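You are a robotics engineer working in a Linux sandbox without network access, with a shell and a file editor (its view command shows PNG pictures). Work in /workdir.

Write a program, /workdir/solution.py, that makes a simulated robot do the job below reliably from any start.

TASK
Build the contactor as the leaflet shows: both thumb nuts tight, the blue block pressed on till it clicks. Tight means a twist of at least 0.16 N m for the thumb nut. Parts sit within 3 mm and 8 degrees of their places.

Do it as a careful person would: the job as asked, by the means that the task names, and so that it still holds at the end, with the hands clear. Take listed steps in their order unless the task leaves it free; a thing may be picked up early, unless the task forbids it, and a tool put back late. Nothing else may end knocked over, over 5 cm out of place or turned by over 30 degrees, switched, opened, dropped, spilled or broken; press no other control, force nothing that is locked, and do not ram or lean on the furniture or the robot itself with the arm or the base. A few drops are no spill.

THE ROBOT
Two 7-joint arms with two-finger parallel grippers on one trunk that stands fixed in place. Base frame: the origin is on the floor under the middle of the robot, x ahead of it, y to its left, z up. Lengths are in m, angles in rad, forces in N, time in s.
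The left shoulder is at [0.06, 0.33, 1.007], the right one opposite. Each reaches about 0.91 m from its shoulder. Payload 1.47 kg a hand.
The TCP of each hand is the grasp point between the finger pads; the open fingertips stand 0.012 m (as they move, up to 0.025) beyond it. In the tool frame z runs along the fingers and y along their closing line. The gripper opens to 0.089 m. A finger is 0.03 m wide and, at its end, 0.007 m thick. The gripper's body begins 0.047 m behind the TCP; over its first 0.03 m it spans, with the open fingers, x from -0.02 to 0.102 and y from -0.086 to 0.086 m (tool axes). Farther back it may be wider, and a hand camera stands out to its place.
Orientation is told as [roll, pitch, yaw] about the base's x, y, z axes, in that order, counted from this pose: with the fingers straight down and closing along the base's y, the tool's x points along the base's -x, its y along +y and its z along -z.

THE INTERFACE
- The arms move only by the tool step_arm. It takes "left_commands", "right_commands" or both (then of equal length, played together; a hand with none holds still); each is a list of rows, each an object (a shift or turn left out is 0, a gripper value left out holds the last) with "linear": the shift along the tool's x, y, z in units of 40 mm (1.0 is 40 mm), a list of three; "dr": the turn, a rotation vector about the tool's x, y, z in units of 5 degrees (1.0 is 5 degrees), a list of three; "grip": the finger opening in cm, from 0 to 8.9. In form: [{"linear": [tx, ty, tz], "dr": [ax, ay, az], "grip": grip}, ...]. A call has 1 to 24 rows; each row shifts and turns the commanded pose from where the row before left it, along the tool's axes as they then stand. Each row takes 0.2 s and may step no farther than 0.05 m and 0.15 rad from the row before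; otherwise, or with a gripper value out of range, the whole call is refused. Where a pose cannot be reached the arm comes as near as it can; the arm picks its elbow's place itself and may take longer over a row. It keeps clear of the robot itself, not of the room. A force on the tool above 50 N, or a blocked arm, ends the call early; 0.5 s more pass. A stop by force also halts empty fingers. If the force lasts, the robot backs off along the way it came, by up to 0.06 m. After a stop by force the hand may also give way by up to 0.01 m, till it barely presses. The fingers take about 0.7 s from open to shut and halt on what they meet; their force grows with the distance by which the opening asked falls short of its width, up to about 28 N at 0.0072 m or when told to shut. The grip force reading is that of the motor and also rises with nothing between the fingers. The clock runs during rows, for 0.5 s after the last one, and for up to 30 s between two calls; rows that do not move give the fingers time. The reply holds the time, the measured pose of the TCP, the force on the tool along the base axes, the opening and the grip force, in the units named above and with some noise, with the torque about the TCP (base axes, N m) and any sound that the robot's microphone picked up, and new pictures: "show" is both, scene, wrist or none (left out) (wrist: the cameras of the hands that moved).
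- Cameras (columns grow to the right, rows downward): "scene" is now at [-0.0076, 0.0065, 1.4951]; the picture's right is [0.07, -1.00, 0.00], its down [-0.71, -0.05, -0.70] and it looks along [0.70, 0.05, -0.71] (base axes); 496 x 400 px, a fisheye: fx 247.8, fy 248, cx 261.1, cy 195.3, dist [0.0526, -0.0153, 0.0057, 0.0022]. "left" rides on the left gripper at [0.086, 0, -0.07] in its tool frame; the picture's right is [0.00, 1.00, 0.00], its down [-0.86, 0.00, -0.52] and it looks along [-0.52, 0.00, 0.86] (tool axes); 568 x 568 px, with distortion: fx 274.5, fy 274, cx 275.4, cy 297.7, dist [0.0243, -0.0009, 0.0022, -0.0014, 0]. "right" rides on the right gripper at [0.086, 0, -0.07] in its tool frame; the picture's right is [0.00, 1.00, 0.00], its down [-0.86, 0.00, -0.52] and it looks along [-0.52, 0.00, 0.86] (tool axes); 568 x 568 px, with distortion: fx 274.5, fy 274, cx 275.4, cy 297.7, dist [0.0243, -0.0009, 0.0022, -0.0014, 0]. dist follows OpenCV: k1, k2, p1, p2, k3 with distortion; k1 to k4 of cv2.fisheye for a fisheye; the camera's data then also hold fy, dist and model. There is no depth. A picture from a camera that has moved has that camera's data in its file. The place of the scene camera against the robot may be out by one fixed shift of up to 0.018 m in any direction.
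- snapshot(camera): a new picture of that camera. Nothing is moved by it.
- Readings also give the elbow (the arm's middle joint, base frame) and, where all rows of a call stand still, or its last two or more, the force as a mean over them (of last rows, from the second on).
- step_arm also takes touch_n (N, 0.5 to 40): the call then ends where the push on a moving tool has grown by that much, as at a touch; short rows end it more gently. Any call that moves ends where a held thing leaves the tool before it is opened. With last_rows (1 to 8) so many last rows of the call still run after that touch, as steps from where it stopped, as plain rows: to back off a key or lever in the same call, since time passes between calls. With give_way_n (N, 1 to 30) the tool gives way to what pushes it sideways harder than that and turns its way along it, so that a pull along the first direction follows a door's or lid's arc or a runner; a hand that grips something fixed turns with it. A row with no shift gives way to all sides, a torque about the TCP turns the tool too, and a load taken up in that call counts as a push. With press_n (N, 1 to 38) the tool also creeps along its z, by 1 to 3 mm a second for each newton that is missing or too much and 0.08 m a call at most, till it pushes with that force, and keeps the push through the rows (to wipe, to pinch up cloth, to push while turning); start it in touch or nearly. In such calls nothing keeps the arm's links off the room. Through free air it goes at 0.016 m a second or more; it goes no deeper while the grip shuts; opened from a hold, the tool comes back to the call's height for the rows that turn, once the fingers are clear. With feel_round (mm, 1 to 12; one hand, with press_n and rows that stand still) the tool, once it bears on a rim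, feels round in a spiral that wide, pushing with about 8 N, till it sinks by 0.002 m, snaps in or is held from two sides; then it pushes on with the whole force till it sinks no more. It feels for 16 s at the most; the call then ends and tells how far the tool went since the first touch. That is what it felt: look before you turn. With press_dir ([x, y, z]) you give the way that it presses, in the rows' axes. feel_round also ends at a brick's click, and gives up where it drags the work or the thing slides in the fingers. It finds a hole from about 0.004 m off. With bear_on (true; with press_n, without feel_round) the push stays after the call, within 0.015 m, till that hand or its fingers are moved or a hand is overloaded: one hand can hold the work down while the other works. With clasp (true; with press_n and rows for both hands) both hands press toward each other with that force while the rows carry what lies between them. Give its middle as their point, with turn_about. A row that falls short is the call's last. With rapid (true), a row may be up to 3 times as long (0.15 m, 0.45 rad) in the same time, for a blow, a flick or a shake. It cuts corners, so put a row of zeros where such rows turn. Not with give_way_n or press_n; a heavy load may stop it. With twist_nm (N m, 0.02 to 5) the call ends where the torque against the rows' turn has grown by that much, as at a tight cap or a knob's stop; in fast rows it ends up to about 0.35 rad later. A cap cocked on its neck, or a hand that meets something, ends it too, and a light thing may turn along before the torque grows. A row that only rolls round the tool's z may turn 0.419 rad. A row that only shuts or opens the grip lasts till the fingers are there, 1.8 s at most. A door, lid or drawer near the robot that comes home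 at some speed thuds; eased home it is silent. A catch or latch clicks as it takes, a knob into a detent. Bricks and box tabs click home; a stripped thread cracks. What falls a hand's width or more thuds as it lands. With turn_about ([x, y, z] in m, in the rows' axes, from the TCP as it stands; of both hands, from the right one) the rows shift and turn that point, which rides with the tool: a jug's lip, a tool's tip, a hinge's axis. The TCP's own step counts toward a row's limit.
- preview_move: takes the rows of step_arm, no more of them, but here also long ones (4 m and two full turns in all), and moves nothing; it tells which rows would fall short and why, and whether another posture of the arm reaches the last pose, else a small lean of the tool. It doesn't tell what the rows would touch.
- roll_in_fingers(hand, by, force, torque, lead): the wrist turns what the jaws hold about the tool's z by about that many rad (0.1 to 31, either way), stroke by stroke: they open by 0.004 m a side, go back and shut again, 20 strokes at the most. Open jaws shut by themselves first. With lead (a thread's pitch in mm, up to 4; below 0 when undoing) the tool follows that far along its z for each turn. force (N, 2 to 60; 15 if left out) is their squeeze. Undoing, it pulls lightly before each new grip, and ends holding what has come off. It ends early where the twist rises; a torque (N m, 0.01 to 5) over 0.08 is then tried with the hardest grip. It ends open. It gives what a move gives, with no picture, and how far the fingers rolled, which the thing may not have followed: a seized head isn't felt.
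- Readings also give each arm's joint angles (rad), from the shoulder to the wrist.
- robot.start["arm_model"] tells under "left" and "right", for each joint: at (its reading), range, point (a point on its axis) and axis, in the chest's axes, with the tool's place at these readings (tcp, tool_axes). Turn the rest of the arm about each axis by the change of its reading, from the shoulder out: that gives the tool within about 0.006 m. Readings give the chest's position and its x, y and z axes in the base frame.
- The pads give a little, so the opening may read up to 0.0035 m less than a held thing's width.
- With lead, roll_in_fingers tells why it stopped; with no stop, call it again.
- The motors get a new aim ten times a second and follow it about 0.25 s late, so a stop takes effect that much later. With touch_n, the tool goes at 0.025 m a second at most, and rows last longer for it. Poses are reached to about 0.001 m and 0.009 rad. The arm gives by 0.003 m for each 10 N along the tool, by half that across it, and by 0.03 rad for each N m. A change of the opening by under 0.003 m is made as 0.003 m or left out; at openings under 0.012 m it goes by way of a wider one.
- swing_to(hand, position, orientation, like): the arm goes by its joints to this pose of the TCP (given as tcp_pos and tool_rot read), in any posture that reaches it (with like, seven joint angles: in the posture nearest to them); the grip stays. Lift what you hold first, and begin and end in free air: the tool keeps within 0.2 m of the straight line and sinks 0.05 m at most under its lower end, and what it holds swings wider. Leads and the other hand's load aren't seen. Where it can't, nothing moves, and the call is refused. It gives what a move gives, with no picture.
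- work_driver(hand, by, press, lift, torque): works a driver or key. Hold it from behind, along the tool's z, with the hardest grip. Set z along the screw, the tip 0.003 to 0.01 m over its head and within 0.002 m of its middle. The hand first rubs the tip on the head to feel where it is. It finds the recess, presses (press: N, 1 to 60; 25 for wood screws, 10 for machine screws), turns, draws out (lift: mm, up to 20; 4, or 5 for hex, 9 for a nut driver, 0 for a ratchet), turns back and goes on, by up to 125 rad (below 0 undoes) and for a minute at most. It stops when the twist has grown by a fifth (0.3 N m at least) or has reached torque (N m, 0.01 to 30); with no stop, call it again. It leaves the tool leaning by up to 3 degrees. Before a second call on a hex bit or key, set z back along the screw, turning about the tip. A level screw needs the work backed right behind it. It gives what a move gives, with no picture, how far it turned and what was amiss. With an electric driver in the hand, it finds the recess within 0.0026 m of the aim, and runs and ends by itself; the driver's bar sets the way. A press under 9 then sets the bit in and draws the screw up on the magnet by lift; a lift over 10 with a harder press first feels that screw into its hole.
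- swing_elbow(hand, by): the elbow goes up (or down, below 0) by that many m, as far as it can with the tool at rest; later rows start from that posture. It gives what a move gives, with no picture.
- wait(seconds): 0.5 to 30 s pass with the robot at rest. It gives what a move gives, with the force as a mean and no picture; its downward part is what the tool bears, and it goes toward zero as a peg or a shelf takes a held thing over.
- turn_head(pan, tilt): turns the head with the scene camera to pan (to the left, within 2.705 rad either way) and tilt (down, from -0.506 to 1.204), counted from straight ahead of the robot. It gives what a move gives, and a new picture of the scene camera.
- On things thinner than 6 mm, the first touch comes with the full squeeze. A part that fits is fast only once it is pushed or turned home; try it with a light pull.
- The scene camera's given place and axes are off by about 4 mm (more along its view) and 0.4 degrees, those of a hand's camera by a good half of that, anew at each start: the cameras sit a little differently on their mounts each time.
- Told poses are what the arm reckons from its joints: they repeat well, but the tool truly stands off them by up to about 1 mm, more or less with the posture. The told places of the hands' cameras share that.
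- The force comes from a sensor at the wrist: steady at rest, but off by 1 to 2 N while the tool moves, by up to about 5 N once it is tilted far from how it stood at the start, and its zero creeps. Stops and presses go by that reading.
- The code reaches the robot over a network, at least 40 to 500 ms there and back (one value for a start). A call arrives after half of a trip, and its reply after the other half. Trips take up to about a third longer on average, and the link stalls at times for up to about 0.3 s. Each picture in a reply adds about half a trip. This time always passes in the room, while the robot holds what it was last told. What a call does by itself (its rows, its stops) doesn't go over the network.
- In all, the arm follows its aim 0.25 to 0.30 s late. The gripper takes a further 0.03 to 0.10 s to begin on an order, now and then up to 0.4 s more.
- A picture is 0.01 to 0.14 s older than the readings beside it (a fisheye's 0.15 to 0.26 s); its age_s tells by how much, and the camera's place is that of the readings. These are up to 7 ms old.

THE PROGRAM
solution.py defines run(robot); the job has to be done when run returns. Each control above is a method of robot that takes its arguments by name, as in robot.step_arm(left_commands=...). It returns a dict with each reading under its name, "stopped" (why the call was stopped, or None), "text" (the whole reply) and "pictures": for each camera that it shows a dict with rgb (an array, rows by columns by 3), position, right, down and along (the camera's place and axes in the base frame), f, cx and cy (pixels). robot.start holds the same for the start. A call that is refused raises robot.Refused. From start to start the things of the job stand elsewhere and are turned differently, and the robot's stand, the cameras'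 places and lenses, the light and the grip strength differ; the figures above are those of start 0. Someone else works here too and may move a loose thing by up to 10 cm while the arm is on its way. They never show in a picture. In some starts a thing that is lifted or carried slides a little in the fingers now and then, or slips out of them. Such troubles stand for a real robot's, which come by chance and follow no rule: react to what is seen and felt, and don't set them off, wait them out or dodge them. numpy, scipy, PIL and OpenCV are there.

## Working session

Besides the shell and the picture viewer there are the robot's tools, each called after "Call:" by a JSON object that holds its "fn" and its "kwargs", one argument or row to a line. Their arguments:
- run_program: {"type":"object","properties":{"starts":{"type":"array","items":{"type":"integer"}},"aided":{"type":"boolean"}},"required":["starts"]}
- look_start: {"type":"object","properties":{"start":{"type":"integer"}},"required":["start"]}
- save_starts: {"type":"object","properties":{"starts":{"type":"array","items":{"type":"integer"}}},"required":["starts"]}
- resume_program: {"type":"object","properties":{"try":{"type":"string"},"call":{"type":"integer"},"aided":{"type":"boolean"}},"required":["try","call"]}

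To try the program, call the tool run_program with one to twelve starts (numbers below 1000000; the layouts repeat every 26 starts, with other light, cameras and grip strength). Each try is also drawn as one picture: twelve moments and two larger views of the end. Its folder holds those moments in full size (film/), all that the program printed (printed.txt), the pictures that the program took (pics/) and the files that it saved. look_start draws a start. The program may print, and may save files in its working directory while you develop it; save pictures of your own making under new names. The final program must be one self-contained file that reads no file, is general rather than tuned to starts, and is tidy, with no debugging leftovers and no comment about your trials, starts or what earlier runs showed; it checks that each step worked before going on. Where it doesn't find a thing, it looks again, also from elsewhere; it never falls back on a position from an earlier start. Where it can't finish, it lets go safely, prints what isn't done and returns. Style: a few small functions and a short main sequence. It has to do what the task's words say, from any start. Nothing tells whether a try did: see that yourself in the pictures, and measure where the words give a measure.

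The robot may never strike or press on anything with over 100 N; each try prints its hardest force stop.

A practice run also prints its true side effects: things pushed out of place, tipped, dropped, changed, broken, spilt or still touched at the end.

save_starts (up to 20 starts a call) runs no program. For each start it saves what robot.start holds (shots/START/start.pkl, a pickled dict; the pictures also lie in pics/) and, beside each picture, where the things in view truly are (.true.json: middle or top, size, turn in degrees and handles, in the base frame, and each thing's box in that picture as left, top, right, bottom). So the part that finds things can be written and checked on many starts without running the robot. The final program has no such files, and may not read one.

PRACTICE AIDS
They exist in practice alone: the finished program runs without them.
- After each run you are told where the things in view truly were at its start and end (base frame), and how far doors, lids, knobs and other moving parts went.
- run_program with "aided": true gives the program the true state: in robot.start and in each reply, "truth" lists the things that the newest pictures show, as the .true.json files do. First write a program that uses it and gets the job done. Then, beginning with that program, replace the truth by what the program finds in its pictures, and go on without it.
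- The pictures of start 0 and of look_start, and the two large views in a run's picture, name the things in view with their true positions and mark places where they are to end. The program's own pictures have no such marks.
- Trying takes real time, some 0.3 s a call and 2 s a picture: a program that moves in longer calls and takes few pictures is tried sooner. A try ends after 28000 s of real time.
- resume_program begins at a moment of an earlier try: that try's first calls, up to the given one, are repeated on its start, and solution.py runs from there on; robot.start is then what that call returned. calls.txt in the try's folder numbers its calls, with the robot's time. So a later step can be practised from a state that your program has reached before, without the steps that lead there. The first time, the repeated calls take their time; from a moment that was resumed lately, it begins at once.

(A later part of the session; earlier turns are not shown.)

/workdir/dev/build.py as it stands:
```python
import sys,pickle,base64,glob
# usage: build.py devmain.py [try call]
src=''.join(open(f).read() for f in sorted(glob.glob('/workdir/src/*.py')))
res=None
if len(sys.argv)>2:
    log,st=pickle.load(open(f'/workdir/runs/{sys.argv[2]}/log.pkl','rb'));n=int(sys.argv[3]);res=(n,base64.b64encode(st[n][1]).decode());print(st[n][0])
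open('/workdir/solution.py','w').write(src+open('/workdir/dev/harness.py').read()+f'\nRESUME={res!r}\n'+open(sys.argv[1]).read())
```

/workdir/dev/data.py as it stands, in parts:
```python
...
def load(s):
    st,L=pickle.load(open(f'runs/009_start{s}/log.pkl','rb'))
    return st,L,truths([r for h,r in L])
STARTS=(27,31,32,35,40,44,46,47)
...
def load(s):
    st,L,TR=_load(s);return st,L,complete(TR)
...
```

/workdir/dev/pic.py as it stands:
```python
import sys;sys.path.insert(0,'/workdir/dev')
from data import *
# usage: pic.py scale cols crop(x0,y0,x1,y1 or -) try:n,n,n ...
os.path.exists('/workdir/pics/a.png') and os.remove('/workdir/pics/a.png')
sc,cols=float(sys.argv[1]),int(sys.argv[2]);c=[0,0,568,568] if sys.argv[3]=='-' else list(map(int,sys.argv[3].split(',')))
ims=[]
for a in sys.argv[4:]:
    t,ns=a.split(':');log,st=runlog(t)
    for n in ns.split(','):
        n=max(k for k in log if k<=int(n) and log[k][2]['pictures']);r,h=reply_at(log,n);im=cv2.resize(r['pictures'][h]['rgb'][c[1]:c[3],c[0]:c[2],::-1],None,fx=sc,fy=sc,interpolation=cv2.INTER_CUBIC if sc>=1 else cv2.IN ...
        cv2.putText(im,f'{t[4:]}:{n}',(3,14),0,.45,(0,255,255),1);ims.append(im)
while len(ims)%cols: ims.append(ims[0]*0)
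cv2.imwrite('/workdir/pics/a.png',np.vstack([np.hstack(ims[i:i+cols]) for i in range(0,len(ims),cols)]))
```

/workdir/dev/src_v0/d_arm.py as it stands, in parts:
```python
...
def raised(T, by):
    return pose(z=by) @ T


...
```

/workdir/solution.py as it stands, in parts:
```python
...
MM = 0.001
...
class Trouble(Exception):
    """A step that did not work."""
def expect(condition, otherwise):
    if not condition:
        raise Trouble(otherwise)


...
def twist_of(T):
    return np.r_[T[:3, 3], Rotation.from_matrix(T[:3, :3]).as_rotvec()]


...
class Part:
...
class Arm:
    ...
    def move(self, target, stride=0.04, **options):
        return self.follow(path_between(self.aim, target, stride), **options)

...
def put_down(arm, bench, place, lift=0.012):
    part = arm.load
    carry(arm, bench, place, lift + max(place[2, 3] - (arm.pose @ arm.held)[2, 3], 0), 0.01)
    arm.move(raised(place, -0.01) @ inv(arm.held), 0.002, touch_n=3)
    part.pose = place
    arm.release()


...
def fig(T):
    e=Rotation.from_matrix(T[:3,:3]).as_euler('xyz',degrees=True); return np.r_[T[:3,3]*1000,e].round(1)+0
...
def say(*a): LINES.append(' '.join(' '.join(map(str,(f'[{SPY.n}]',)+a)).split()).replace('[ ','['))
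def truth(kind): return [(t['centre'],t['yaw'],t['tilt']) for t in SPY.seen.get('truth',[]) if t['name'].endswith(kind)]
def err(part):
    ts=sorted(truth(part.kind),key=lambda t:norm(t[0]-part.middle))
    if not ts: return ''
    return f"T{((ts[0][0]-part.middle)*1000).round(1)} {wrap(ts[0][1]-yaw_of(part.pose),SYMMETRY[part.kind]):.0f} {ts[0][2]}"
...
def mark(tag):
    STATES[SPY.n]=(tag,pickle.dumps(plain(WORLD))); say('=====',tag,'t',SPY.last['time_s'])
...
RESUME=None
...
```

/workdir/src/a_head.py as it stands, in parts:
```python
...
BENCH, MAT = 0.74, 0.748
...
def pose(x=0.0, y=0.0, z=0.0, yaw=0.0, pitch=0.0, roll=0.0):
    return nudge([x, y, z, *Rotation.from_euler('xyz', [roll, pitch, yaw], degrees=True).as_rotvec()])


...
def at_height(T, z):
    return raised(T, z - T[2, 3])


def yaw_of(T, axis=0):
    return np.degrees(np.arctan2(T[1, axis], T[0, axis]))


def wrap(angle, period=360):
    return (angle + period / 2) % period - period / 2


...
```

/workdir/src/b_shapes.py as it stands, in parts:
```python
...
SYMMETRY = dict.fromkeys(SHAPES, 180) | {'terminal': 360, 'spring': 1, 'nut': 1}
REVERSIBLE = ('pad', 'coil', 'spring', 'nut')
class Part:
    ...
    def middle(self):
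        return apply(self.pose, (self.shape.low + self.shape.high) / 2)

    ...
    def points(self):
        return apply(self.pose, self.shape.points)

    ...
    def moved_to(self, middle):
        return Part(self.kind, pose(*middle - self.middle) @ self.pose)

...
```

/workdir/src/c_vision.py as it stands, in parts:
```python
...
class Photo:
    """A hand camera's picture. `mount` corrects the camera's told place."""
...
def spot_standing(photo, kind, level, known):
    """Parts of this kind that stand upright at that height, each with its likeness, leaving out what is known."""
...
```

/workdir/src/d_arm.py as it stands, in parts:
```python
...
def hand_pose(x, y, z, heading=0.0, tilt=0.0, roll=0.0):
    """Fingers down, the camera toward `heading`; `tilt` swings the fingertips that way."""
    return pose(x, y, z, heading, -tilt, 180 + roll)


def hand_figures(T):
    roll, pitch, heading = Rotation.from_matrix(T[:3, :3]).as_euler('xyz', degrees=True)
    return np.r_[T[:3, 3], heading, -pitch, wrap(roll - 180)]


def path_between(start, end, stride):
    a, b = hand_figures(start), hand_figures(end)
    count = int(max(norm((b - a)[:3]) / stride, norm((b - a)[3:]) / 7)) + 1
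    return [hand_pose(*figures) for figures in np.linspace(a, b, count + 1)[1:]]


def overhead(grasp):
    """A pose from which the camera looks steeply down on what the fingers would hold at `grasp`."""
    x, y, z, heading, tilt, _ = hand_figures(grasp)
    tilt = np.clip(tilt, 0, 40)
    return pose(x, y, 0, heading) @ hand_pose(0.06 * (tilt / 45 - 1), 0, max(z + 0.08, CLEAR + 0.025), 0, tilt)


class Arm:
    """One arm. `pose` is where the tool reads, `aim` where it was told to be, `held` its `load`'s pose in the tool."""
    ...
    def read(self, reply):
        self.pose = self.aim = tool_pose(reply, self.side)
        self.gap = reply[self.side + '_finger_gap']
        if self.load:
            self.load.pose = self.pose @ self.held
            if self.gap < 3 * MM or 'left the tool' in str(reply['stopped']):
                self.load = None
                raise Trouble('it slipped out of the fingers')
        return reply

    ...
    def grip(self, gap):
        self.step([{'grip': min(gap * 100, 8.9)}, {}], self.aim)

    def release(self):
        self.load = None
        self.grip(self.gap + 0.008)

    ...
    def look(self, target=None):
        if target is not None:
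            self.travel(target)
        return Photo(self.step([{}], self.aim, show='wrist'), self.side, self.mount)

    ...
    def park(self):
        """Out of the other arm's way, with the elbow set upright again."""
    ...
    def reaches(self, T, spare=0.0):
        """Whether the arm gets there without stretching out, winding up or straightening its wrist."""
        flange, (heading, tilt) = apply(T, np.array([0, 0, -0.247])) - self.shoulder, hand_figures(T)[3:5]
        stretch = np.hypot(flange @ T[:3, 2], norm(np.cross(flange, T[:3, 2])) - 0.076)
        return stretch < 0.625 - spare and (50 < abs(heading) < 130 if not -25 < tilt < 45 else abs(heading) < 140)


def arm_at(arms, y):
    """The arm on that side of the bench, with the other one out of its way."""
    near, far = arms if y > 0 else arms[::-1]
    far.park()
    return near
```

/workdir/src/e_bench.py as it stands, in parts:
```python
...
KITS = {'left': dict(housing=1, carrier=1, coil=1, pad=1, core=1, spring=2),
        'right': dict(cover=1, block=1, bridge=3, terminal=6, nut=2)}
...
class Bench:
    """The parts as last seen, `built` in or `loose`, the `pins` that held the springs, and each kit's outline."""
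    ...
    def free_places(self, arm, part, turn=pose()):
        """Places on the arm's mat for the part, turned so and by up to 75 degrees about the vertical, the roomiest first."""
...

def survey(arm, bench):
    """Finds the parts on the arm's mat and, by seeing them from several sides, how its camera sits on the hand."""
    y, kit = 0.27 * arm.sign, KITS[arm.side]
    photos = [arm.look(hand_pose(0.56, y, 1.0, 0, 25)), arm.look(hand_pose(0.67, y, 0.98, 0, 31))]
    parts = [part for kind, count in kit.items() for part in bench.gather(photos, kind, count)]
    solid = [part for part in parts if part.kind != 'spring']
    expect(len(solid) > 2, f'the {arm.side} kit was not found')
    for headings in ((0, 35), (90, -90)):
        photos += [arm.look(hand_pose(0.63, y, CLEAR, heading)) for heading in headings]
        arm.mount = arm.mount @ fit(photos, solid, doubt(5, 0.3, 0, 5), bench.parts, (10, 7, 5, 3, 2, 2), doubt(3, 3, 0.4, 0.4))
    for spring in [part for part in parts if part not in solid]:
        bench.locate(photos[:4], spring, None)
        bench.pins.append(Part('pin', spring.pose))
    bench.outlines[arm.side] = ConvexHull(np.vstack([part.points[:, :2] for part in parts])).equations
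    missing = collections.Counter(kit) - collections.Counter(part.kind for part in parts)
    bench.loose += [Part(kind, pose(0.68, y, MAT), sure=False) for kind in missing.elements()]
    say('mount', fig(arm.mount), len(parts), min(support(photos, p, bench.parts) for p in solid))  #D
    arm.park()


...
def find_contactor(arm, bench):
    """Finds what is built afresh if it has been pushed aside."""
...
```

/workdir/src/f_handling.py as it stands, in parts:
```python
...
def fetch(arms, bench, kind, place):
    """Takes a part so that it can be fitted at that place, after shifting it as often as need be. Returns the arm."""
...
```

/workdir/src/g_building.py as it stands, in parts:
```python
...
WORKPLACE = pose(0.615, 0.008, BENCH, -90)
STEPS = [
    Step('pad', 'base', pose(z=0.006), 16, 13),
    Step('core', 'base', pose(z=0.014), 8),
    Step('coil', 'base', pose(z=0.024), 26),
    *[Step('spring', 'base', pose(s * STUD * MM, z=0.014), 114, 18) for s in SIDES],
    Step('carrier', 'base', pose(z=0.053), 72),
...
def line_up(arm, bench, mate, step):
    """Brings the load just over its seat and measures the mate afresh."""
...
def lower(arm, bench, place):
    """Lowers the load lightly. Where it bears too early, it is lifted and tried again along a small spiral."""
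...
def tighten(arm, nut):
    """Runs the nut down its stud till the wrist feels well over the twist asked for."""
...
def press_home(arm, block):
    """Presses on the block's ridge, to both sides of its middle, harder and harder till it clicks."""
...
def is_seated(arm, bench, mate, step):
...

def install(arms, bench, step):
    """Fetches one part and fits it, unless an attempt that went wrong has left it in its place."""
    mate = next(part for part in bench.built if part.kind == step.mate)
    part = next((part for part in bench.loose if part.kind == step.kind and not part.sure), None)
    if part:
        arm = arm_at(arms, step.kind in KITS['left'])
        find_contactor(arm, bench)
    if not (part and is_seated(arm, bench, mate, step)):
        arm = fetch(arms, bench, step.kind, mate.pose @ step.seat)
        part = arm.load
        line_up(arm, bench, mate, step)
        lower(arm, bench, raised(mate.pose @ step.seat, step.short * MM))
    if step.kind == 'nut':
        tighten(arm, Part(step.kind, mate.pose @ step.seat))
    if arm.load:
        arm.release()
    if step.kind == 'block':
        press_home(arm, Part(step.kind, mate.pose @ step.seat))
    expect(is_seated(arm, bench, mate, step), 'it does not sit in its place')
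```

```bash
cd /workdir; python - <<'E'
s=open('src/g_building.py').read()
a=s.index('def install(')
s=s[:a]+'''def install(arms, bench, step):
    """Fetches one part and fits it, unless an attempt that went wrong has left it in its place."""
    mate = next(part for part in bench.built if part.kind == step.mate)
    arm = arm_at(arms, 1 if step.kind in KITS['left'] else -1)
    if bench.upset:
        find_contactor(arm, bench)
    if not (bench.upset and is_seated(arm, bench, mate, step)):
        arm = fetch(arms, bench, step.kind, mate.pose @ step.seat)
        line_up(arm, bench, mate, step)
        lower(arm, bench, raised(mate.pose @ step.seat, step.short * MM))
    if step.kind == 'nut':
        tighten(arm, Part(step.kind, mate.pose @ step.seat))
    if arm.load:
        arm.release()
    expect(is_seated(arm, bench, mate, step), 'it does not sit in its place')
    part = Part(step.kind, mate.pose @ step.seat)
    if step.kind == 'block':
        press_home(arm, part)
    bench.loose = [p for p in bench.loose if p.kind != step.kind or (p.sure and norm(p.middle - part.middle) > 5 * MM)]
    bench.built.append(part)


def withdraw(arm, bench):
    """Puts back what the hand still holds, lets go and clears the bench."""
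    mishaps = contextlib.suppress(Trouble, arm.robot.Refused)
    with mishaps:
        if arm.load:
            places = [T for T in bench.free_places(arm, arm.load) if arm.reaches(T @ inv(arm.held))]
            put_down(arm, bench, WORKPLACE if arm.load.kind == 'base' else (places + [arm.load.pose])[0])
    with mishaps:
        if arm.load or (arm.squeezing and arm.gap > 3 * MM):
            arm.release()
        arm.park()


def persist(job, arms, bench, *details):
    """Does a job, and after a mishap clears up and tries it again."""
    for attempt in range(6):
        bench.upset = attempt > 0
        try:
            return job(arms, bench, *details)
        except (Trouble, arms[0].robot.Refused) as mishap:
            reason = str(mishap)
            say('TROUBLE', details and details[0][0], reason)  #D
            mark('trouble')  #D
        finally:
            for arm in arms:
                withdraw(arm, bench)
    raise Trouble(reason)


def run(robot):
    arms, bench = [Arm(robot, 'left'), Arm(robot, 'right')], Bench()
    try:
        for side in KITS:
            persist(survey, arms, bench, side)
        persist(place_base, arms, bench)
        for step in STEPS:
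            persist(install, arms, bench, step)
        print('The contactor is built: both nuts are tight and the block has clicked on.')
    except Trouble as reason:
        left = (['base'] + [step.kind for step in STEPS])[len(bench.built):]
        print(f'Stopped at the {left[0]}: {reason}. Not fitted: {", ".join(left)}.')
'''
open('src/g_building.py','w').write(s)
s=open('src/e_bench.py').read()
s=s.replace('''def survey(arm, bench):
    """Finds the parts on the arm's mat and, by seeing them from several sides, how its camera sits on the hand."""
    y, kit = 0.27 * arm.sign, KITS[arm.side]
''','''def survey(arms, bench, side):
    """Finds the parts on one mat and, by seeing them from several sides, how that arm's camera sits on its hand."""
    y, kit = 0.27 if side == 'left' else -0.27, KITS[side]
    arm, bench.loose = arm_at(arms, y), [part for part in bench.loose if part.kind not in kit]
''').replace("f'the {arm.side} kit","f'the {side} kit").replace("bench.outlines[arm.side] = ConvexHull","bench.outlines[side] = ConvexHull").replace("for p in solid))  #D\n    arm.park()\n","for p in solid))  #D\n")
s=s.replace('''    photos = [arm.look(hand_pose(0.56, y, 1.0''','''    arm.park()
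    photos = [arm.look(hand_pose(0.56, y, 1.0''')
open('src/e_bench.py','w').write(s)
s=open('src/d_arm.py').read()
s=s.replace('''        self.gap = reply[self.side + '_finger_gap']
''','''        self.gap, self.squeezing = reply[self.side + '_finger_gap'], reply[self.side + '_grasp_force'] > 8
''')
open('src/d_arm.py','w').write(s)
E
cat > dev/final.py <<'E'
import glob
src=''.join(open(f).read() for f in sorted(glob.glob('/workdir/src/*.py')))
open('/workdir/solution.py','w').write(''.join(l for l in src.splitlines(True) if not l.rstrip().endswith('#D')))
E
cat dev/t7.py; python - <<'E'
import pickle
log,st=pickle.load(open('/workdir/runs/017_start106/log.pkl','rb'))
print([(log[n][2]['left_finger_gap'],log[n][2]['left_grasp_force']) for n in range(59,82)])
print(log[1][1],log[2][1],log[3][1],log[4][1])
E
```

```text
import sys,time;sys.path.insert(0,'dev')
for f in 'a_head b_shapes c_vision'.split(): exec(compile(open(f'src/{f}.py').read(),f,'exec'))
from data import *
for s in STARTS:
    st,L,TR=load(s);t0=time.time()
    for i,kinds in ((0,'housing carrier coil pad core spring'),(1,'housing carrier coil pad core spring'),(2,'base'),(9,'cover block bridge terminal nut')):
        h,r=L[i];ph=Photo(r,h,np.eye(4));known=[];out=[]
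        for k in kinds.split():
            res=[]
            for sc,p in spot(ph,k,known):
                c=p.middle;T=[t for t in TR if t[0]==k]
                d=[np.hypot(t[1]-c[0],t[2]-c[1])*1000 for t in T]
                if T and min(d)<12:
                    t=T[np.argmin(d)];e=wrap(yaw_of(p.pose)-t[4],SYMMETRY[k]);res.append(f'{sc:.2f}'+(f'(!{min(d):.0f},{e:.0f})' if min(d)>6 or abs(e)>3 else ''))
                elif sc>.2: res.append(f'X{sc:.2f}')
                if sc>.35: known.append(p)
            out.append(k+' '+','.join(res))
        print(s,' | '.join(out))
    print(round(time.time()-t0,1))
[(0.03, 0.2), (0.03, 0.1), (0.03, 0.2), (0.03, 0.0), (0.03, 0.1), (0.03, 0.1), (0.0181, 28.4), (0.0181, 27.9), (0.0181, 28.0), (0.0181, 27.5), (0.0181, 27.8), (0.0181, 28.0), (0.0181, 28.0), (0.0181, 27.9), (0.0181, 27.8), (0.0181, 28.7), (0.0259, 0.1), (0.0259, 0.0), (0.0259, 0.2), (0.0259, 0.0), (0.0259, 0.1), (0.0259, 0.1), (0.0259, 0.0)]
{'left_commands': [{'linear': [1.3877787807814457e-15, 0.0, 0.0], 'dr': [1.1045845556601049e-15, 7.37356455317322e-15, -1.4499150802808434e-15]}]} {'hand': 'left', 'position': [0.52, 0.36, 1.01], 'orientation': [2.220446049250313e-16, 0.26179938779914935, 3.141592653589793], 'like': [0, 0, 0, 2, 0, 1, 0]} {'right_commands': [{'linear': [0.0, 0.0, 0.0], 'dr': [-1.403341859706975e-15, 0.0, 1.403341859706975e-15]}]} {'hand': 'right', 'position': [0.52, -0.36, 1.01], 'orientation': [2.220446049250313e-16, 0.26179938779914935, 3.141592653589793], 'like': [0, 0, 0, 2, 0, 1, 0]}
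```

```bash
cd /workdir; cat > dev/t7.py <<'E'
exec(open('/workdir/dev/off.py').read())
from data import load,STARTS
for s in STARTS:
    st,L,TR=load(s);t0=time.time()
    for i,kinds in ((0,'housing carrier coil pad core spring'),(1,'housing carrier coil pad core spring'),(9,'cover block bridge terminal nut')):
        h,r=L[i];ph=Photo(r,h,np.eye(4));known=[];out=[]
        for k in kinds.split():
            res=[]
            for sc,p in list(spot_standing(ph,k,MAT,known)):
                if not p: continue
                c=p.middle;T=[t for t in TR if t[0]==k]
                d=[np.hypot(t[1]-c[0],t[2]-c[1])*1000 for t in T]
                if T and min(d)<12:
                    t=T[np.argmin(d)];e=wrap(yaw_of(p.pose)-t[4],SYMMETRY[k]);res.append(f'{sc*100:.0f}'+(f'(!{min(d):.0f},{e:.0f})' if min(d)>7 or abs(e)>3 else ''))
                elif sc>.2: res.append(f'X{sc*100:.0f}')
                if sc>.35: known.append(p)
            out.append(k[:3]+' '+','.join(res))
        print(s,' '.join(out))
E
time python dev/t7.py
```

```text
27 hou 76 car 86 coi 87 pad 85 cor 79 spr X32,X33,64,59
27 hou 82 car 89 coi  pad 85 cor 70 spr 66,57,X32
27 cov 74 blo 75 bri 82,88,87 ter 77,79,80,79,80,78 nut 69,78
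31 hou 43 car 86 coi 89 pad 87 cor X21,83 spr X34,72,62
31 hou 80 car 79 coi 87 pad 86 cor X24,74 spr X37,47,64
31 cov 72,X22 blo 73 bri 80,89,87 ter 81,85,80,77,84,77 nut 80,75
32 hou 36 car 87,X21 coi 85 pad 90 cor 86 spr 65,72
32 hou 72 car 84 coi 36 pad 89 cor X22,68 spr X23,63,75
32 cov 76,X35 blo 73 bri 79,87,86 ter 79,82,80,80,78,79 nut 76,74
35 hou 75 car 84 coi 86 pad 83 cor 79 spr X43,61,39
35 hou 79 car 83 coi 77 pad 82 cor X26,76 spr X32,61,53
35 cov 74,X20 blo 74 bri 83,80,83(!1,4) ter 77,77,79,79,79,80 nut 72,79
40 hou X24 car 84(!7,0) coi 80 pad 81 cor X28,X23,72 spr 56,53,X27
40 hou 69 car 68 coi 74 pad 78 cor 57 spr 43,54,X32
40 cov 71,X20 blo 75 bri 76,80,84 ter 73,78,79,77,79,80 nut 79,75
44 hou 80 car 89 coi 90 pad 89 cor X28,90 spr X23,64,68
44 hou 87 car 83 coi X25,89 pad 88 cor X21,72,X21 spr 63,61,X22
44 cov 75 blo 68 bri 74,75,82 ter 78,74,71,72,75,71 nut 70,74
46 hou 36 car 86 coi 90 pad 85 cor 81 spr X22,X31,62,61
46 hou 78 car 75 coi 81 pad 84 cor X28,81 spr X25,68,50
46 cov 73 blo 75 bri 88,80,84 ter 80,81,72,81,81,81 nut 79,83
47 hou 75 car 86 coi 90 pad 86 cor 81 spr X37,56,56
47 hou 79 car 78 coi 92 pad 84 cor 64 spr X28,58,64
47 cov 73,X24 blo 68 bri 75,81,78 ter 68,73,70,71,73,74 nut 70,76
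real	1m16.309s
user	1m32.972s
sys	0m1.408s
```

```bash
cd /workdir; cat > dev/m6.py <<'E'
INJECT={}
def inject(robot):
    """drop the load at a random point of a carry to the assembly"""
    rng=np.random.default_rng(int(abs(robot.start['left_tcp_pos'][1])*1e4)+robot.n);global line_up
    plain_line_up=line_up;done=set()
    def faulty(arm,bench,mate,step):
        key=len(bench.built)
        if key in done or (RESUME and key==START) or rng.random()>INJECT.get(step.kind,0):
            done.add(key);return plain_line_up(arm,bench,mate,step)
        done.add(key);calls=[]
        def follow(path,**o):
            calls.append(1)
            if len(calls)<2: return Arm.follow(arm,path,**o)
            del arm.follow
            k=rng.integers(len(path)//3,len(path));Arm.follow(arm,path[:k])
            t=twist_of(inv(arm.aim)@path[k]);part,arm.load=arm.load,None
            say('INJECT',part.kind,k,len(path),fig(part.pose))
            arm.step([{'linear':(t[:3]/.04).tolist(),'grip':arm.gap*100+.8},{},{}],path[k])
            arm.move(raised(arm.aim,.002));raise Trouble('it slipped out of the fingers')
        arm.follow=follow
        try: plain_line_up(arm,bench,mate,step)
        finally: arm.__dict__.pop('follow',0)
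    line_up=faulty
def devmain(robot):
    global START
    if not WORLD:
        WORLD[:]=L,R,bench=Arm(robot,'left'),Arm(robot,'right'),Bench()
        for side in KITS: persist(survey,[L,R],bench,side)
    L,R,bench=WORLD;arms=[L,R];START=len(bench.built);inject(robot)
    again=[RESUME and not all(p.sure for p in bench.loose)]
    def job(arms,bench,*a):
        if again and again.pop(): raise Trouble('resumed')
        return (install if a else place_base)(arms,bench,*a)
    if not bench.built: mark('base');persist(job,arms,bench)
    for step in STEPS[len(bench.built)-1:]:
        if step.kind==globals().get('UNTIL'): break
        mark(step.kind);persist(job,arms,bench,step)
    mark('end');say('DONE')
E
python - <<'E'
s=open('dev/build.py').read()
s=s.replace("+open(sys.argv[1]).read())","+open(sys.argv[1]).read()+'\\n'+__import__('os').environ.get('X','')+'\\n')")
open('dev/build.py','w').write(s)
E
X="" python dev/build.py dev/m6.py; python -c "
import ast;ast.parse(open('solution.py').read())"; python -m pyflakes solution.py 2>&1 | head; cat dev/t10.py | head -30
```

```text
python3.13: No module named pyflakes
import sys,time,types;sys.path[:0]=['/workdir','/workdir/dev']
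import solution as S
from solution import *
from data import load,STARTS
for s in STARTS:
    st,L,TR=load(s)
    rob=types.SimpleNamespace(start=st,Refused=Exception);S.SPY=Spy(rob)
    A={h:Arm(rob,h) for h in KITS};b=Bench()
    b.loose=[Part(k,pose(x,y,z,yaw)) for k,x,y,z,yaw in TR]
    for h in KITS: b.outlines[h]=ConvexHull(np.vstack([p.points[:,:2] for p in b.loose if p.kind in KITS[h]])).equations
    base=b.loose[0];out=[];t=time.time()
    h=choose_hold(A['right'],b,base,FITTING_HOLDS['base'],WORKPLACE);out.append(('base',h and hand_figures(base.pose@inv(h[0]))[3:5].round().tolist()))
    b.loose.remove(base);base.pose=WORKPLACE;b.built.append(base)
    for step in STEPS:
        arm=A['left' if step.kind in KITS['left'] else 'right']
        mate=next(p for p in b.built if p.kind==step.mate);place=mate.pose@step.seat
        part=min([p for p in b.loose if p.kind==step.kind],key=lambda p: abs(wrap(yaw_of(p.pose) - yaw_of(place), SYMMETRY[p.kind])) // 45 + abs(p.pose[1, 3]))
        h=choose_hold(arm,b,part,FITTING_HOLDS[step.kind],place);tag=''
        if not h:
            F=FITTING_HOLDS[step.kind]
            for i,v in enumerate(b.free_places(arm,part,-90,step.kind=='housing')):
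                if any(arm.reaches(v@o,.008) for o,_ in grips(F,12)): h=choose_hold(arm,b,part,F+SPARE_HOLDS.get(step.kind,[]),v)
                if h: break
            print('  ',s,step.kind,i,fig(part.pose)[[0,1,5]],fig(v)[[0,1,5]],'room',round(cKDTree(b.obstacles(part)[:,:2]).query(apply(v,part.shape.points)[:,:2])[0].min()*1000))
            tag=f'via{fig(v)[:2]}{h and hand_figures(part.pose@inv(h[0]))[4].round()}';part.pose=v;h=choose_hold(arm,b,part,FITTING_HOLDS[step.kind],place)
        if step.kind=='spring': b.pins.append(Part('pin',part.pose))
        arm.aim=arm.pose=part.pose@inv(h[0]);arm.load=part;arm.held,arm.gap=h;P=[]
        def follow(path,**k): P.extend(path);arm.aim=arm.pose=path[-1]
        arm.follow=follow;tl=hand_figures(arm.aim)[4].round();carry(arm,b,place)
        out.append(f"{step.kind[:3]}{tag} t{tl:.0f} h{((arm.aim@arm.held-place)[2,3]*1000-step.entry):.0f}")
```

```bash
cd /workdir; cat > dev/t10.py <<'E'
exec(open('/workdir/dev/off.py').read())
from data import load,STARTS
FALL=len(sys.argv)>1
def pick(arm,bench,part,grip,slack):
    arm.aim=arm.pose=grip[0];arm.gap=grip[1];part.pose=grip[2];arm.load=part;arm.held=inv(arm.pose)@part.pose;part.sure=False
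    out.append('%d/%d/w%d'%(*hand_figures(arm.pose)[3:5].round(),arm.gap*1000+.5))
def put_down(arm,bench,place,lift=0):
    arm.load.pose=place;out.append('>%d,%d,%d'%(*arm.load.middle[:2]*1000,hand_figures(place@inv(arm.held))[3]));arm.load=None
def spares(arms,bench,kind): return [p for p in bench.loose if p.kind==kind]
Arm.park=lambda s:0
rng=np.random.default_rng(0)
for s in STARTS[:4 if FALL else 8]:
    st,L,TR=load(s);rob=types.SimpleNamespace(start=st,Refused=Exception)
    arms=[Arm(rob,h) for h in KITS];b=Bench();t=time.time()
    b.loose=[Part(k,pose(x,y,z,yaw)) for k,x,y,z,yaw in TR]
    for h in KITS: b.outlines[h]=ConvexHull(np.vstack([p.points[:,:2] for p in b.loose if p.kind in KITS[h]])).equations
    b.pins=[Part('pin',p.pose) for p in b.loose if p.kind=='spring']
    base=b.loose.pop(0);out=[];base.pose=WORKPLACE;b.built.append(base)
    for step in STEPS:
        mate=next(p for p in b.built if p.kind==step.mate);place=mate.pose@step.seat;out.append('|'+step.kind[:3]);n=len(out)
        if FALL and step.kind not in('housing','cover'):
            p=min(spares(0,b,step.kind),key=lambda p:abs(p.middle[1]));pit=rng.choice([90,90,180]) if step.kind not in REVERSIBLE+('carrier',) else 90
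            q=Part(p.kind,pose(yaw=rng.uniform(0,360))@pose(roll=pit));p.pose=q.moved_to((.7,.03*np.sign(p.middle[1]),BENCH+np.ptp(q.points[:,2])/2)).pose
        try: arm=fetch(arms,b,step.kind,place);part=arm.load;arm.load=None
        except Trouble as e: out.append('FAIL '+str(e));part=spares(0,b,step.kind)[0]
        if len(out)==n+1 and not FALL and out[-1].split('/')[1] in '048': del out[-2:]
        b.loose.remove(part);part.pose=place;b.built.append(part)
    print(s,round(time.time()-t),' '.join(out))
E
python dev/t10.py; python dev/t10.py fall
```

```text
27 1 |hou -11/20/w5 >755,299,-10 79/0/w58 |cov 13/30/w20 >725,-279,13 -77/0/w58
31 1 |hou 12/20/w5 >755,259,-18 72/4/w58 |cov 0/20/w20 >725,-259,0 -90/0/w58
32 1 |hou -14/20/w5 >785,319,-43 46/12/w58 |cov -5/20/w20 >725,-279,-4 -95/0/w58
35 1 |hou -5/20/w5 >740,239,-4 85/0/w58 |cov 2/20/w20 >710,-259,2 -88/0/w58
40 1 |hou -2/30/w5 >770,279,-32 58/8/w58 |cov -7/30/w20 >755,-239,-6 -97/0/w58
44 1 |hou 15/20/w5 >755,299,-15 75/0/w58 |cov 2/20/w20 >710,-279,2 -88/0/w58
46 1 |hou -9/20/w5 >770,279,-39 51/8/w58 |cov 2/30/w20 >725,-219,2 -88/0/w58
47 1 |hou 12/20/w5 >755,299,-18 72/0/w58 |cov 5/30/w20 >725,-259,5 -85/0/w58
27 129 |pad FAIL the fingers cannot get at it |cor -75/10/w68 >620,259,-75 -75/-35/w68 >605,259,-105 -15/0/w18 |coi -84/10/w49 >650,239,-84 -84/-35/w49 >605,279,-84 6/0/w46 |spr 23/0/w13 >665,259,52 -11/0/w13 |spr -31/10/w44 >665,259,-31 -121/-35/w13 >620,239,-121 -1/0/w13 |car -52/0/w10 >680,279,-81 -82/55/w10 >680,279,-81 -82/0/w10 |hou -11/20/w5 >755,299,-10 79/0/w58 |ter -7/10/w14 >635,-239,67 13/0/w14 |ter -23/10/w11 >620,-239,-23 13/0/w14 |ter 24/10/w14 >620,-239,53 13/0/w14 |ter -36/10/w38 >605,-260,-6 13/0/w14 |ter 102/55/w14 >665,-260,102 13/0/w14 |ter -27/10/w14 >665,-239,-56 -57/-35/w14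 >665,-260,-56 -57/-35/w14 >665,-259,-56 123/0/w14 |bri -34/10/w35 >665,-239,-4 13/0/w14 |bri 3/10/w16 >695,-239,77 13/0/w14 |bri -28/10/w9 >635,-239,-27 62/-35/w14 >635,-259,62 62/0/w14 |cov 13/30/w20 >725,-279,13 -77/0/w58 |nut 100/55/w23 >725,-220,100 10/0/w24 |nut 105/40/w27 >710,-220,74 -75/-35/w23 >710,-299,-75 15/0/w24 |blo -7/10/w53 >725,-239,-37 113/-35/w44 >635,-259,112 -67/0/w44
31 32 |pad -48/10/w67 >710,359,-78 -78/0/w67 >710,359,-78 -78/0/w67 >710,359,-78 -78/0/w67 >710,359,-78 -78/0/w67 >710,359,-78 -78/0/w67 >710,359,-78 -78/0/w67 >710,359,-78 -78/0/w67 >710,359,-78 FAIL it could not be stood up within reach |cor -42/10/w18 >695,199,-11 -12/0/w18 >695,199,-11 -12/0/w18 >695,199,-11 -12/0/w18 >695,199,-11 -12/0/w18 >695,199,-11 -12/0/w18 >695,199,-11 -12/0/w18 >695,199,-11 -12/0/w18 >695,199,-11 FAIL it could not be stood up within reach |coi -1/10/w24 >695,199,-1 -91/-35/w49 >650,199,-61 29/0/w46 |spr -7/10/w44 >695,219,-6 12/0/w13 |spr -23/0/w13 >635,179,-53 -53/55/w13 >620,259,-53 7/0/w13 |car -36/0/w10 >695,220,-65 -66/55/w10 >695,219,-95 84/0/w10 |hou 12/20/w5 >755,259,-18 72/4/w58 |ter -25/10/w38 >605,-199,50 0/0/w14 |ter -26/10/w23 >575,-239,-56 0/0/w14 |ter 9/10/w11 >590,-319,9 109/55/w14 >575,-239,108 109/55/w14 >575,-239,108 -71/0/w14 |ter 22/10/w14 >605,-200,51 0/0/w14 |ter -40/10/w11 >665,-199,-39 50/55/w14 >605,-219,50 50/0/w14 |ter -24/10/w11 >665,-199,-23 66/55/w14 >635,-219,66 66/0/w14 |bri 101/40/w16 >590,-200,100 0/0/w14 |bri 101/40/w12 >620,-220,130 0/0/w14 |bri -28/10/w35 >695,-200,1 62/55/w14 >620,-220,61 62/55/w14 >620,-219,61 62/0/w14 |cov 0/20/w20 >725,-259,0 -90/0/w58 |nut -9/10/w23 >605,-219,-9 0/0/w24 |nut 5/10/w26 >695,-200,5 50/55/w23 >605,-220,50 -10/0/w24 |blo -8/10/w44 >695,-219,-83 97/55/w44 >710,-220,96 -83/0/w44
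32 104 |pad FAIL the fingers cannot get at it |cor -60/10/w36 >650,259,-30 60/55/w68 >620,319,59 -30/0/w18 |coi -77/10/w24 >650,259,-1 -92/-35/w49 >620,319,-91 -2/0/w46 |spr -4/10/w13 >665,259,-78 -14/0/w13 |spr -44/10/w44 >680,279,-14 -104/-35/w13 >665,279,-104 -14/0/w13 |car 21/10/w51 >695,259,-8 -99/-35/w10 >680,259,-98 81/0/w10 |hou -14/20/w5 >785,319,-43 46/12/w58 |ter 31/10/w14 >590,-339,61 -5/0/w14 |ter -18/10/w11 >605,-239,-17 -5/4/w14 |ter 17/10/w14 >620,-199,91 92/55/w14 >590,-259,91 -88/0/w14 |ter 19/10/w36 >665,-219,18 -5/0/w14 |ter -34/10/w11 >620,-219,-34 56/-35/w14 >590,-219,55 -119/55/w14 >590,-320,-118 -124/0/w14 |ter -27/10/w30 >605,-219,-27 123/55/w14 >605,-219,122 123/55/w14 >605,-219,122 123/0/w14 |bri 104/40/w16 >605,-199,103 -5/0/w14 |bri -28/10/w14 >725,-219,-58 -5/0/w14 |bri -18/10/w14 >680,-199,-93 87/55/w14 >680,-240,86 87/0/w14 |cov -5/20/w20 >725,-279,-4 -95/0/w58 |nut -6/10/w19 >620,-199,-5 -5/0/w24 |nut 101/40/w23 >635,-239,131 71/-35/w23 >635,-240,71 11/0/w24 |blo 1/10/w53 >725,-239,-28 106/-35/w44 >665,-240,106 -74/0/w44
35 148 |pad FAIL the fingers cannot get at it |cor -21/10/w36 >620,180,8 -81/55/w68 >635,219,-81 9/0/w18 |coi -16/10/w24 >605,219,-16 -106/-35/w49 >605,240,-76 14/0/w46 |spr -90/55/w13 >665,219,-90 0/0/w13 |spr -27/10/w44 >590,199,-26 -117/55/w13 >575,199,-116 3/0/w13 |car -47/0/w10 >665,200,-76 -77/55/w10 >650,199,-76 -77/0/w10 |hou -5/20/w5 >740,239,-4 85/0/w58 |ter -18/10/w11 >635,-199,-18 2/0/w14 |ter -14/10/w36 >605,-339,-14 2/0/w14 |ter -1/10/w36 >620,-219,29 2/0/w14 |ter 11/10/w36 >590,-259,10 2/0/w14 |ter -31/10/w11 >620,-199,-30 59/-35/w14 >620,-220,59 -104/55/w14 >590,-320,-104 -104/55/w14 >590,-319,-104 -121/0/w14 |ter -6/10/w14 >650,-219,69 69/55/w14 >635,-219,69 69/55/w14 >635,-219,69 69/0/w14 |bri -24/10/w32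 >665,-219,-24 2/0/w14 |bri -34/10/w22 >725,-219,-63 2/0/w14 |bri -26/10/w9 >695,-199,-26 64/55/w14 >635,-240,63 64/0/w14 |cov 2/20/w20 >710,-259,2 -88/0/w58 |nut 3/10/w19 >695,-199,3 2/0/w24 |nut 5/10/w14 >695,-199,5 95/55/w23 >710,-219,95 5/0/w24 |blo -4/10/w63 >695,-220,25 71/55/w44 >650,-219,70 71/55/w44 >650,-219,70 71/0/w44<string>:875: UserWarning: Gimbal lock detected. Setting third angle to zero since it is not possible to uniquely determine all angles.
```

```bash
cd /workdir; cat > dev/m7.py <<'E'
def devmain(robot):
    WORLD[:]=L,R,bench=Arm(robot,'left'),Arm(robot,'right'),Bench()
    L.park();R.park();mark('a')
    L.move(hand_pose(.55,.12,.93,0,0))
    R.look(hand_pose(.58,-.12,1.0,90,90));R.look(hand_pose(.58,-.12,1.03,90,110))
    L.move(hand_pose(.58,.16,.93,-90,0));R.look()
    R.move(hand_pose(.58,-.2,1.0,90,0));R.park();L.park()
    for A in (L,R):
      for x,y in ((.58,.18),(.58,.38),(.72,.2),(.72,.36)):
        out=[]
        for h in (-125,-90,-55,55,90,125):
            a,b=hand_pose(x,y*A.sign,.78,h,-35),hand_pose(x,y*A.sign,.78,h,55)
            if not(A.reaches(a) and A.reaches(b)): out.append('-');continue
            for p,q in((a,b),(b,a)):
                P=[A.aim]+path_between(A.aim,overhead(p),1)[::-4][::-1]+[at_height(p,.915),p,hand_pose(x,y*A.sign,.82,h,10),q,at_height(q,.96)]
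                rows=[{'linear':(t[:3]/.04).tolist(),'dr':(np.degrees(t[3:])/5).tolist()} for t in (twist_of(inv(u)@v) for u,v in zip(P,P[1:]))]
                r=robot.preview_move(**{A.side+'_commands':rows});say(A.side,x,y,h,hand_figures(p)[4].round(),r['text'][:200])
E
python dev/build.py dev/m7.py
```

```text
(no output)
```

Call:
{"fn": "run_program", "kwargs": {
  "starts": [31],
  "aided": true
}}

```text
start 31: the program ran to its end; ended at 20 s after 9 calls; force stops 0; side effects: none; picture: runs/018_start31/film.png
truly, at the start (base frame, m): contactor base middle [0.717, -0.002, 0.804], turned -84.0 degrees; buffer pad middle [0.627, 0.188, 0.752], turned -78.0 degrees; magnet core middle [0.701, 0.203, 0.766], turned -78.0 degrees; contactor coil middle [0.615, 0.318, 0.76], turned -78.0 degrees; return spring middle [0.703, 0.311, 0.77], turned -78.0 degrees; armature carrier middle [0.777, 0.255, 0.774], turned -78.0 degrees; contactor housing middle [0.847, 0.331, 0.788], turned -78.0 degrees; copper terminal middle [0.578, -0.19, 0.754], turned 90.0 degrees; copper terminal middle [0.662, -0.191, 0.754], turned -90.0 degrees; contact bridge middle [0.734, -0.191, 0.752], turned -90.0 degrees; copper terminal middle [0.577, -0.24, 0.754], turned 90.0 degrees; copper terminal middle [0.662, -0.241, 0.754], turned -90.0 degrees; contact bridge middle [0.733, -0.241, 0.752], turned -90.0 degrees; copper terminal middle [0.577, -0.29, 0.754], turned 90.0 degrees; copper terminal middle [0.661, -0.291, 0.754], turned -90.0 degrees; contact bridge middle [0.733, -0.291, 0.752], turned -90.0 degrees
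truly, at the end (base frame, m): contactor base middle [0.717, -0.002, 0.804], turned -84.0 degrees; buffer pad middle [0.627, 0.188, 0.752], turned -78.0 degrees; magnet core middle [0.701, 0.203, 0.766], turned -78.0 degrees; contactor coil middle [0.615, 0.318, 0.76], turned -78.0 degrees; return spring middle [0.693, 0.36, 0.77], turned -78.0 degrees; return spring middle [0.703, 0.311, 0.77], turned -78.0 degrees; armature carrier middle [0.777, 0.255, 0.774], turned -78.0 degrees; contactor housing middle [0.847, 0.331, 0.788], turned -78.0 degrees; copper terminal middle [0.578, -0.19, 0.754], turned 90.0 degrees; copper terminal middle [0.662, -0.191, 0.754], turned -90.0 degrees; contact bridge middle [0.734, -0.191, 0.752], turned -90.0 degrees; copper terminal middle [0.577, -0.24, 0.754], turned 90.0 degrees; copper terminal middle [0.662, -0.241, 0.754], turned -90.0 degrees; contact bridge middle [0.733, -0.241, 0.752], turned -90.0 degrees; copper terminal middle [0.577, -0.29, 0.754], turned 90.0 degrees; copper terminal middle [0.661, -0.291, 0.754], turned -90.0 degrees
solution.py:522: UserWarning: Gimbal lock detected. Setting third angle to zero since it is not possible to uniquely determine all angles.
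  return self.follow(path_between(self.aim, target, stride), **options)
[8] CRASH ^^^^^^^^^^^^^^^^^ File "solution.py", line 516, in follow if self.step(rows, leg[-1], **options)['stopped']: ~~~~~~~~~^^^^^^^^^^^^^^^^^^^^^^
```

```bash
cd /workdir; python dev/pic.py 1 1 - 018_start31:7; python - <<'E'
s=open('dev/m7.py').read()
s=s.replace("R.look(hand_pose(.58,-.12,1.0,90,90));R.look(hand_pose(.58,-.12,1.03,90,110))","R.look(hand_pose(.58,-.2,1.0,90,88))")
open('dev/m7.py','w').write(s)
E
python dev/build.py dev/m7.py
```

```text
(no output)
```

Call:
{"fn": "run_program", "kwargs": {
  "starts": [31],
  "aided": true
}}

```text
start 31: the program ran to its end; ended at 48 s after 62 calls; force stops 0; side effects: none; picture: runs/019_start31/film.png
truly, at the start (base frame, m): contactor base middle [0.717, -0.002, 0.804], turned -84.0 degrees; buffer pad middle [0.627, 0.188, 0.752], turned -78.0 degrees; magnet core middle [0.701, 0.203, 0.766], turned -78.0 degrees; contactor coil middle [0.615, 0.318, 0.76], turned -78.0 degrees; return spring middle [0.703, 0.311, 0.77], turned -78.0 degrees; armature carrier middle [0.777, 0.255, 0.774], turned -78.0 degrees; contactor housing middle [0.847, 0.331, 0.788], turned -78.0 degrees; copper terminal middle [0.578, -0.19, 0.754], turned 90.0 degrees; copper terminal middle [0.662, -0.191, 0.754], turned -90.0 degrees; contact bridge middle [0.734, -0.191, 0.752], turned -90.0 degrees; copper terminal middle [0.577, -0.24, 0.754], turned 90.0 degrees; copper terminal middle [0.662, -0.241, 0.754], turned -90.0 degrees; contact bridge middle [0.733, -0.241, 0.752], turned -90.0 degrees; copper terminal middle [0.577, -0.29, 0.754], turned 90.0 degrees; copper terminal middle [0.661, -0.291, 0.754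], turned -90.0 degrees; contact bridge middle [0.733, -0.291, 0.752], turned -90.0 degrees
truly, at the end (base frame, m): contactor base middle [0.717, -0.002, 0.804], turned -84.0 degrees; buffer pad middle [0.627, 0.188, 0.752], turned -78.0 degrees; magnet core middle [0.701, 0.203, 0.766], turned -78.0 degrees; contactor coil middle [0.615, 0.318, 0.76], turned -78.0 degrees; return spring middle [0.703, 0.311, 0.77], turned -78.0 degrees; armature carrier middle [0.777, 0.255, 0.774], turned -78.0 degrees; contactor housing middle [0.847, 0.331, 0.788], turned -78.0 degrees; copper terminal middle [0.578, -0.19, 0.754], turned 90.0 degrees; copper terminal middle [0.662, -0.191, 0.754], turned -90.0 degrees; contact bridge middle [0.734, -0.191, 0.752], turned -90.0 degrees; copper terminal middle [0.577, -0.24, 0.754], turned 90.0 degrees; copper terminal middle [0.662, -0.241, 0.754], turned -90.0 degrees; contact bridge middle [0.733, -0.241, 0.752], turned -90.0 degrees; copper terminal middle [0.577, -0.29, 0.754], turned 90.0 degrees; copper terminal middle [0.661, -0.291, 0.754], turned -90.0 degrees; contact bridge middle [0.733, -0.291, 0.752], turned -90.0 degrees
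```

```bash
cd /workdir; python dev/pic.py 1.5 3 120,0,440,320 018_start31:7 019_start31:7,10; cut -c1-150 runs/019_start31/say.txt | awk '{k=$0; sub(/^([^ ]+ ){6}/,"",k); c[k]++; if(c[k]<=1) print}' | head -30; wc -l runs/019_start31/say.txt
```

```text
[4] ===== a t 9.8
[15] left 0.58 0.18 -125 -35.0 every row is in reach
49 runs/019_start31/say.txt
```

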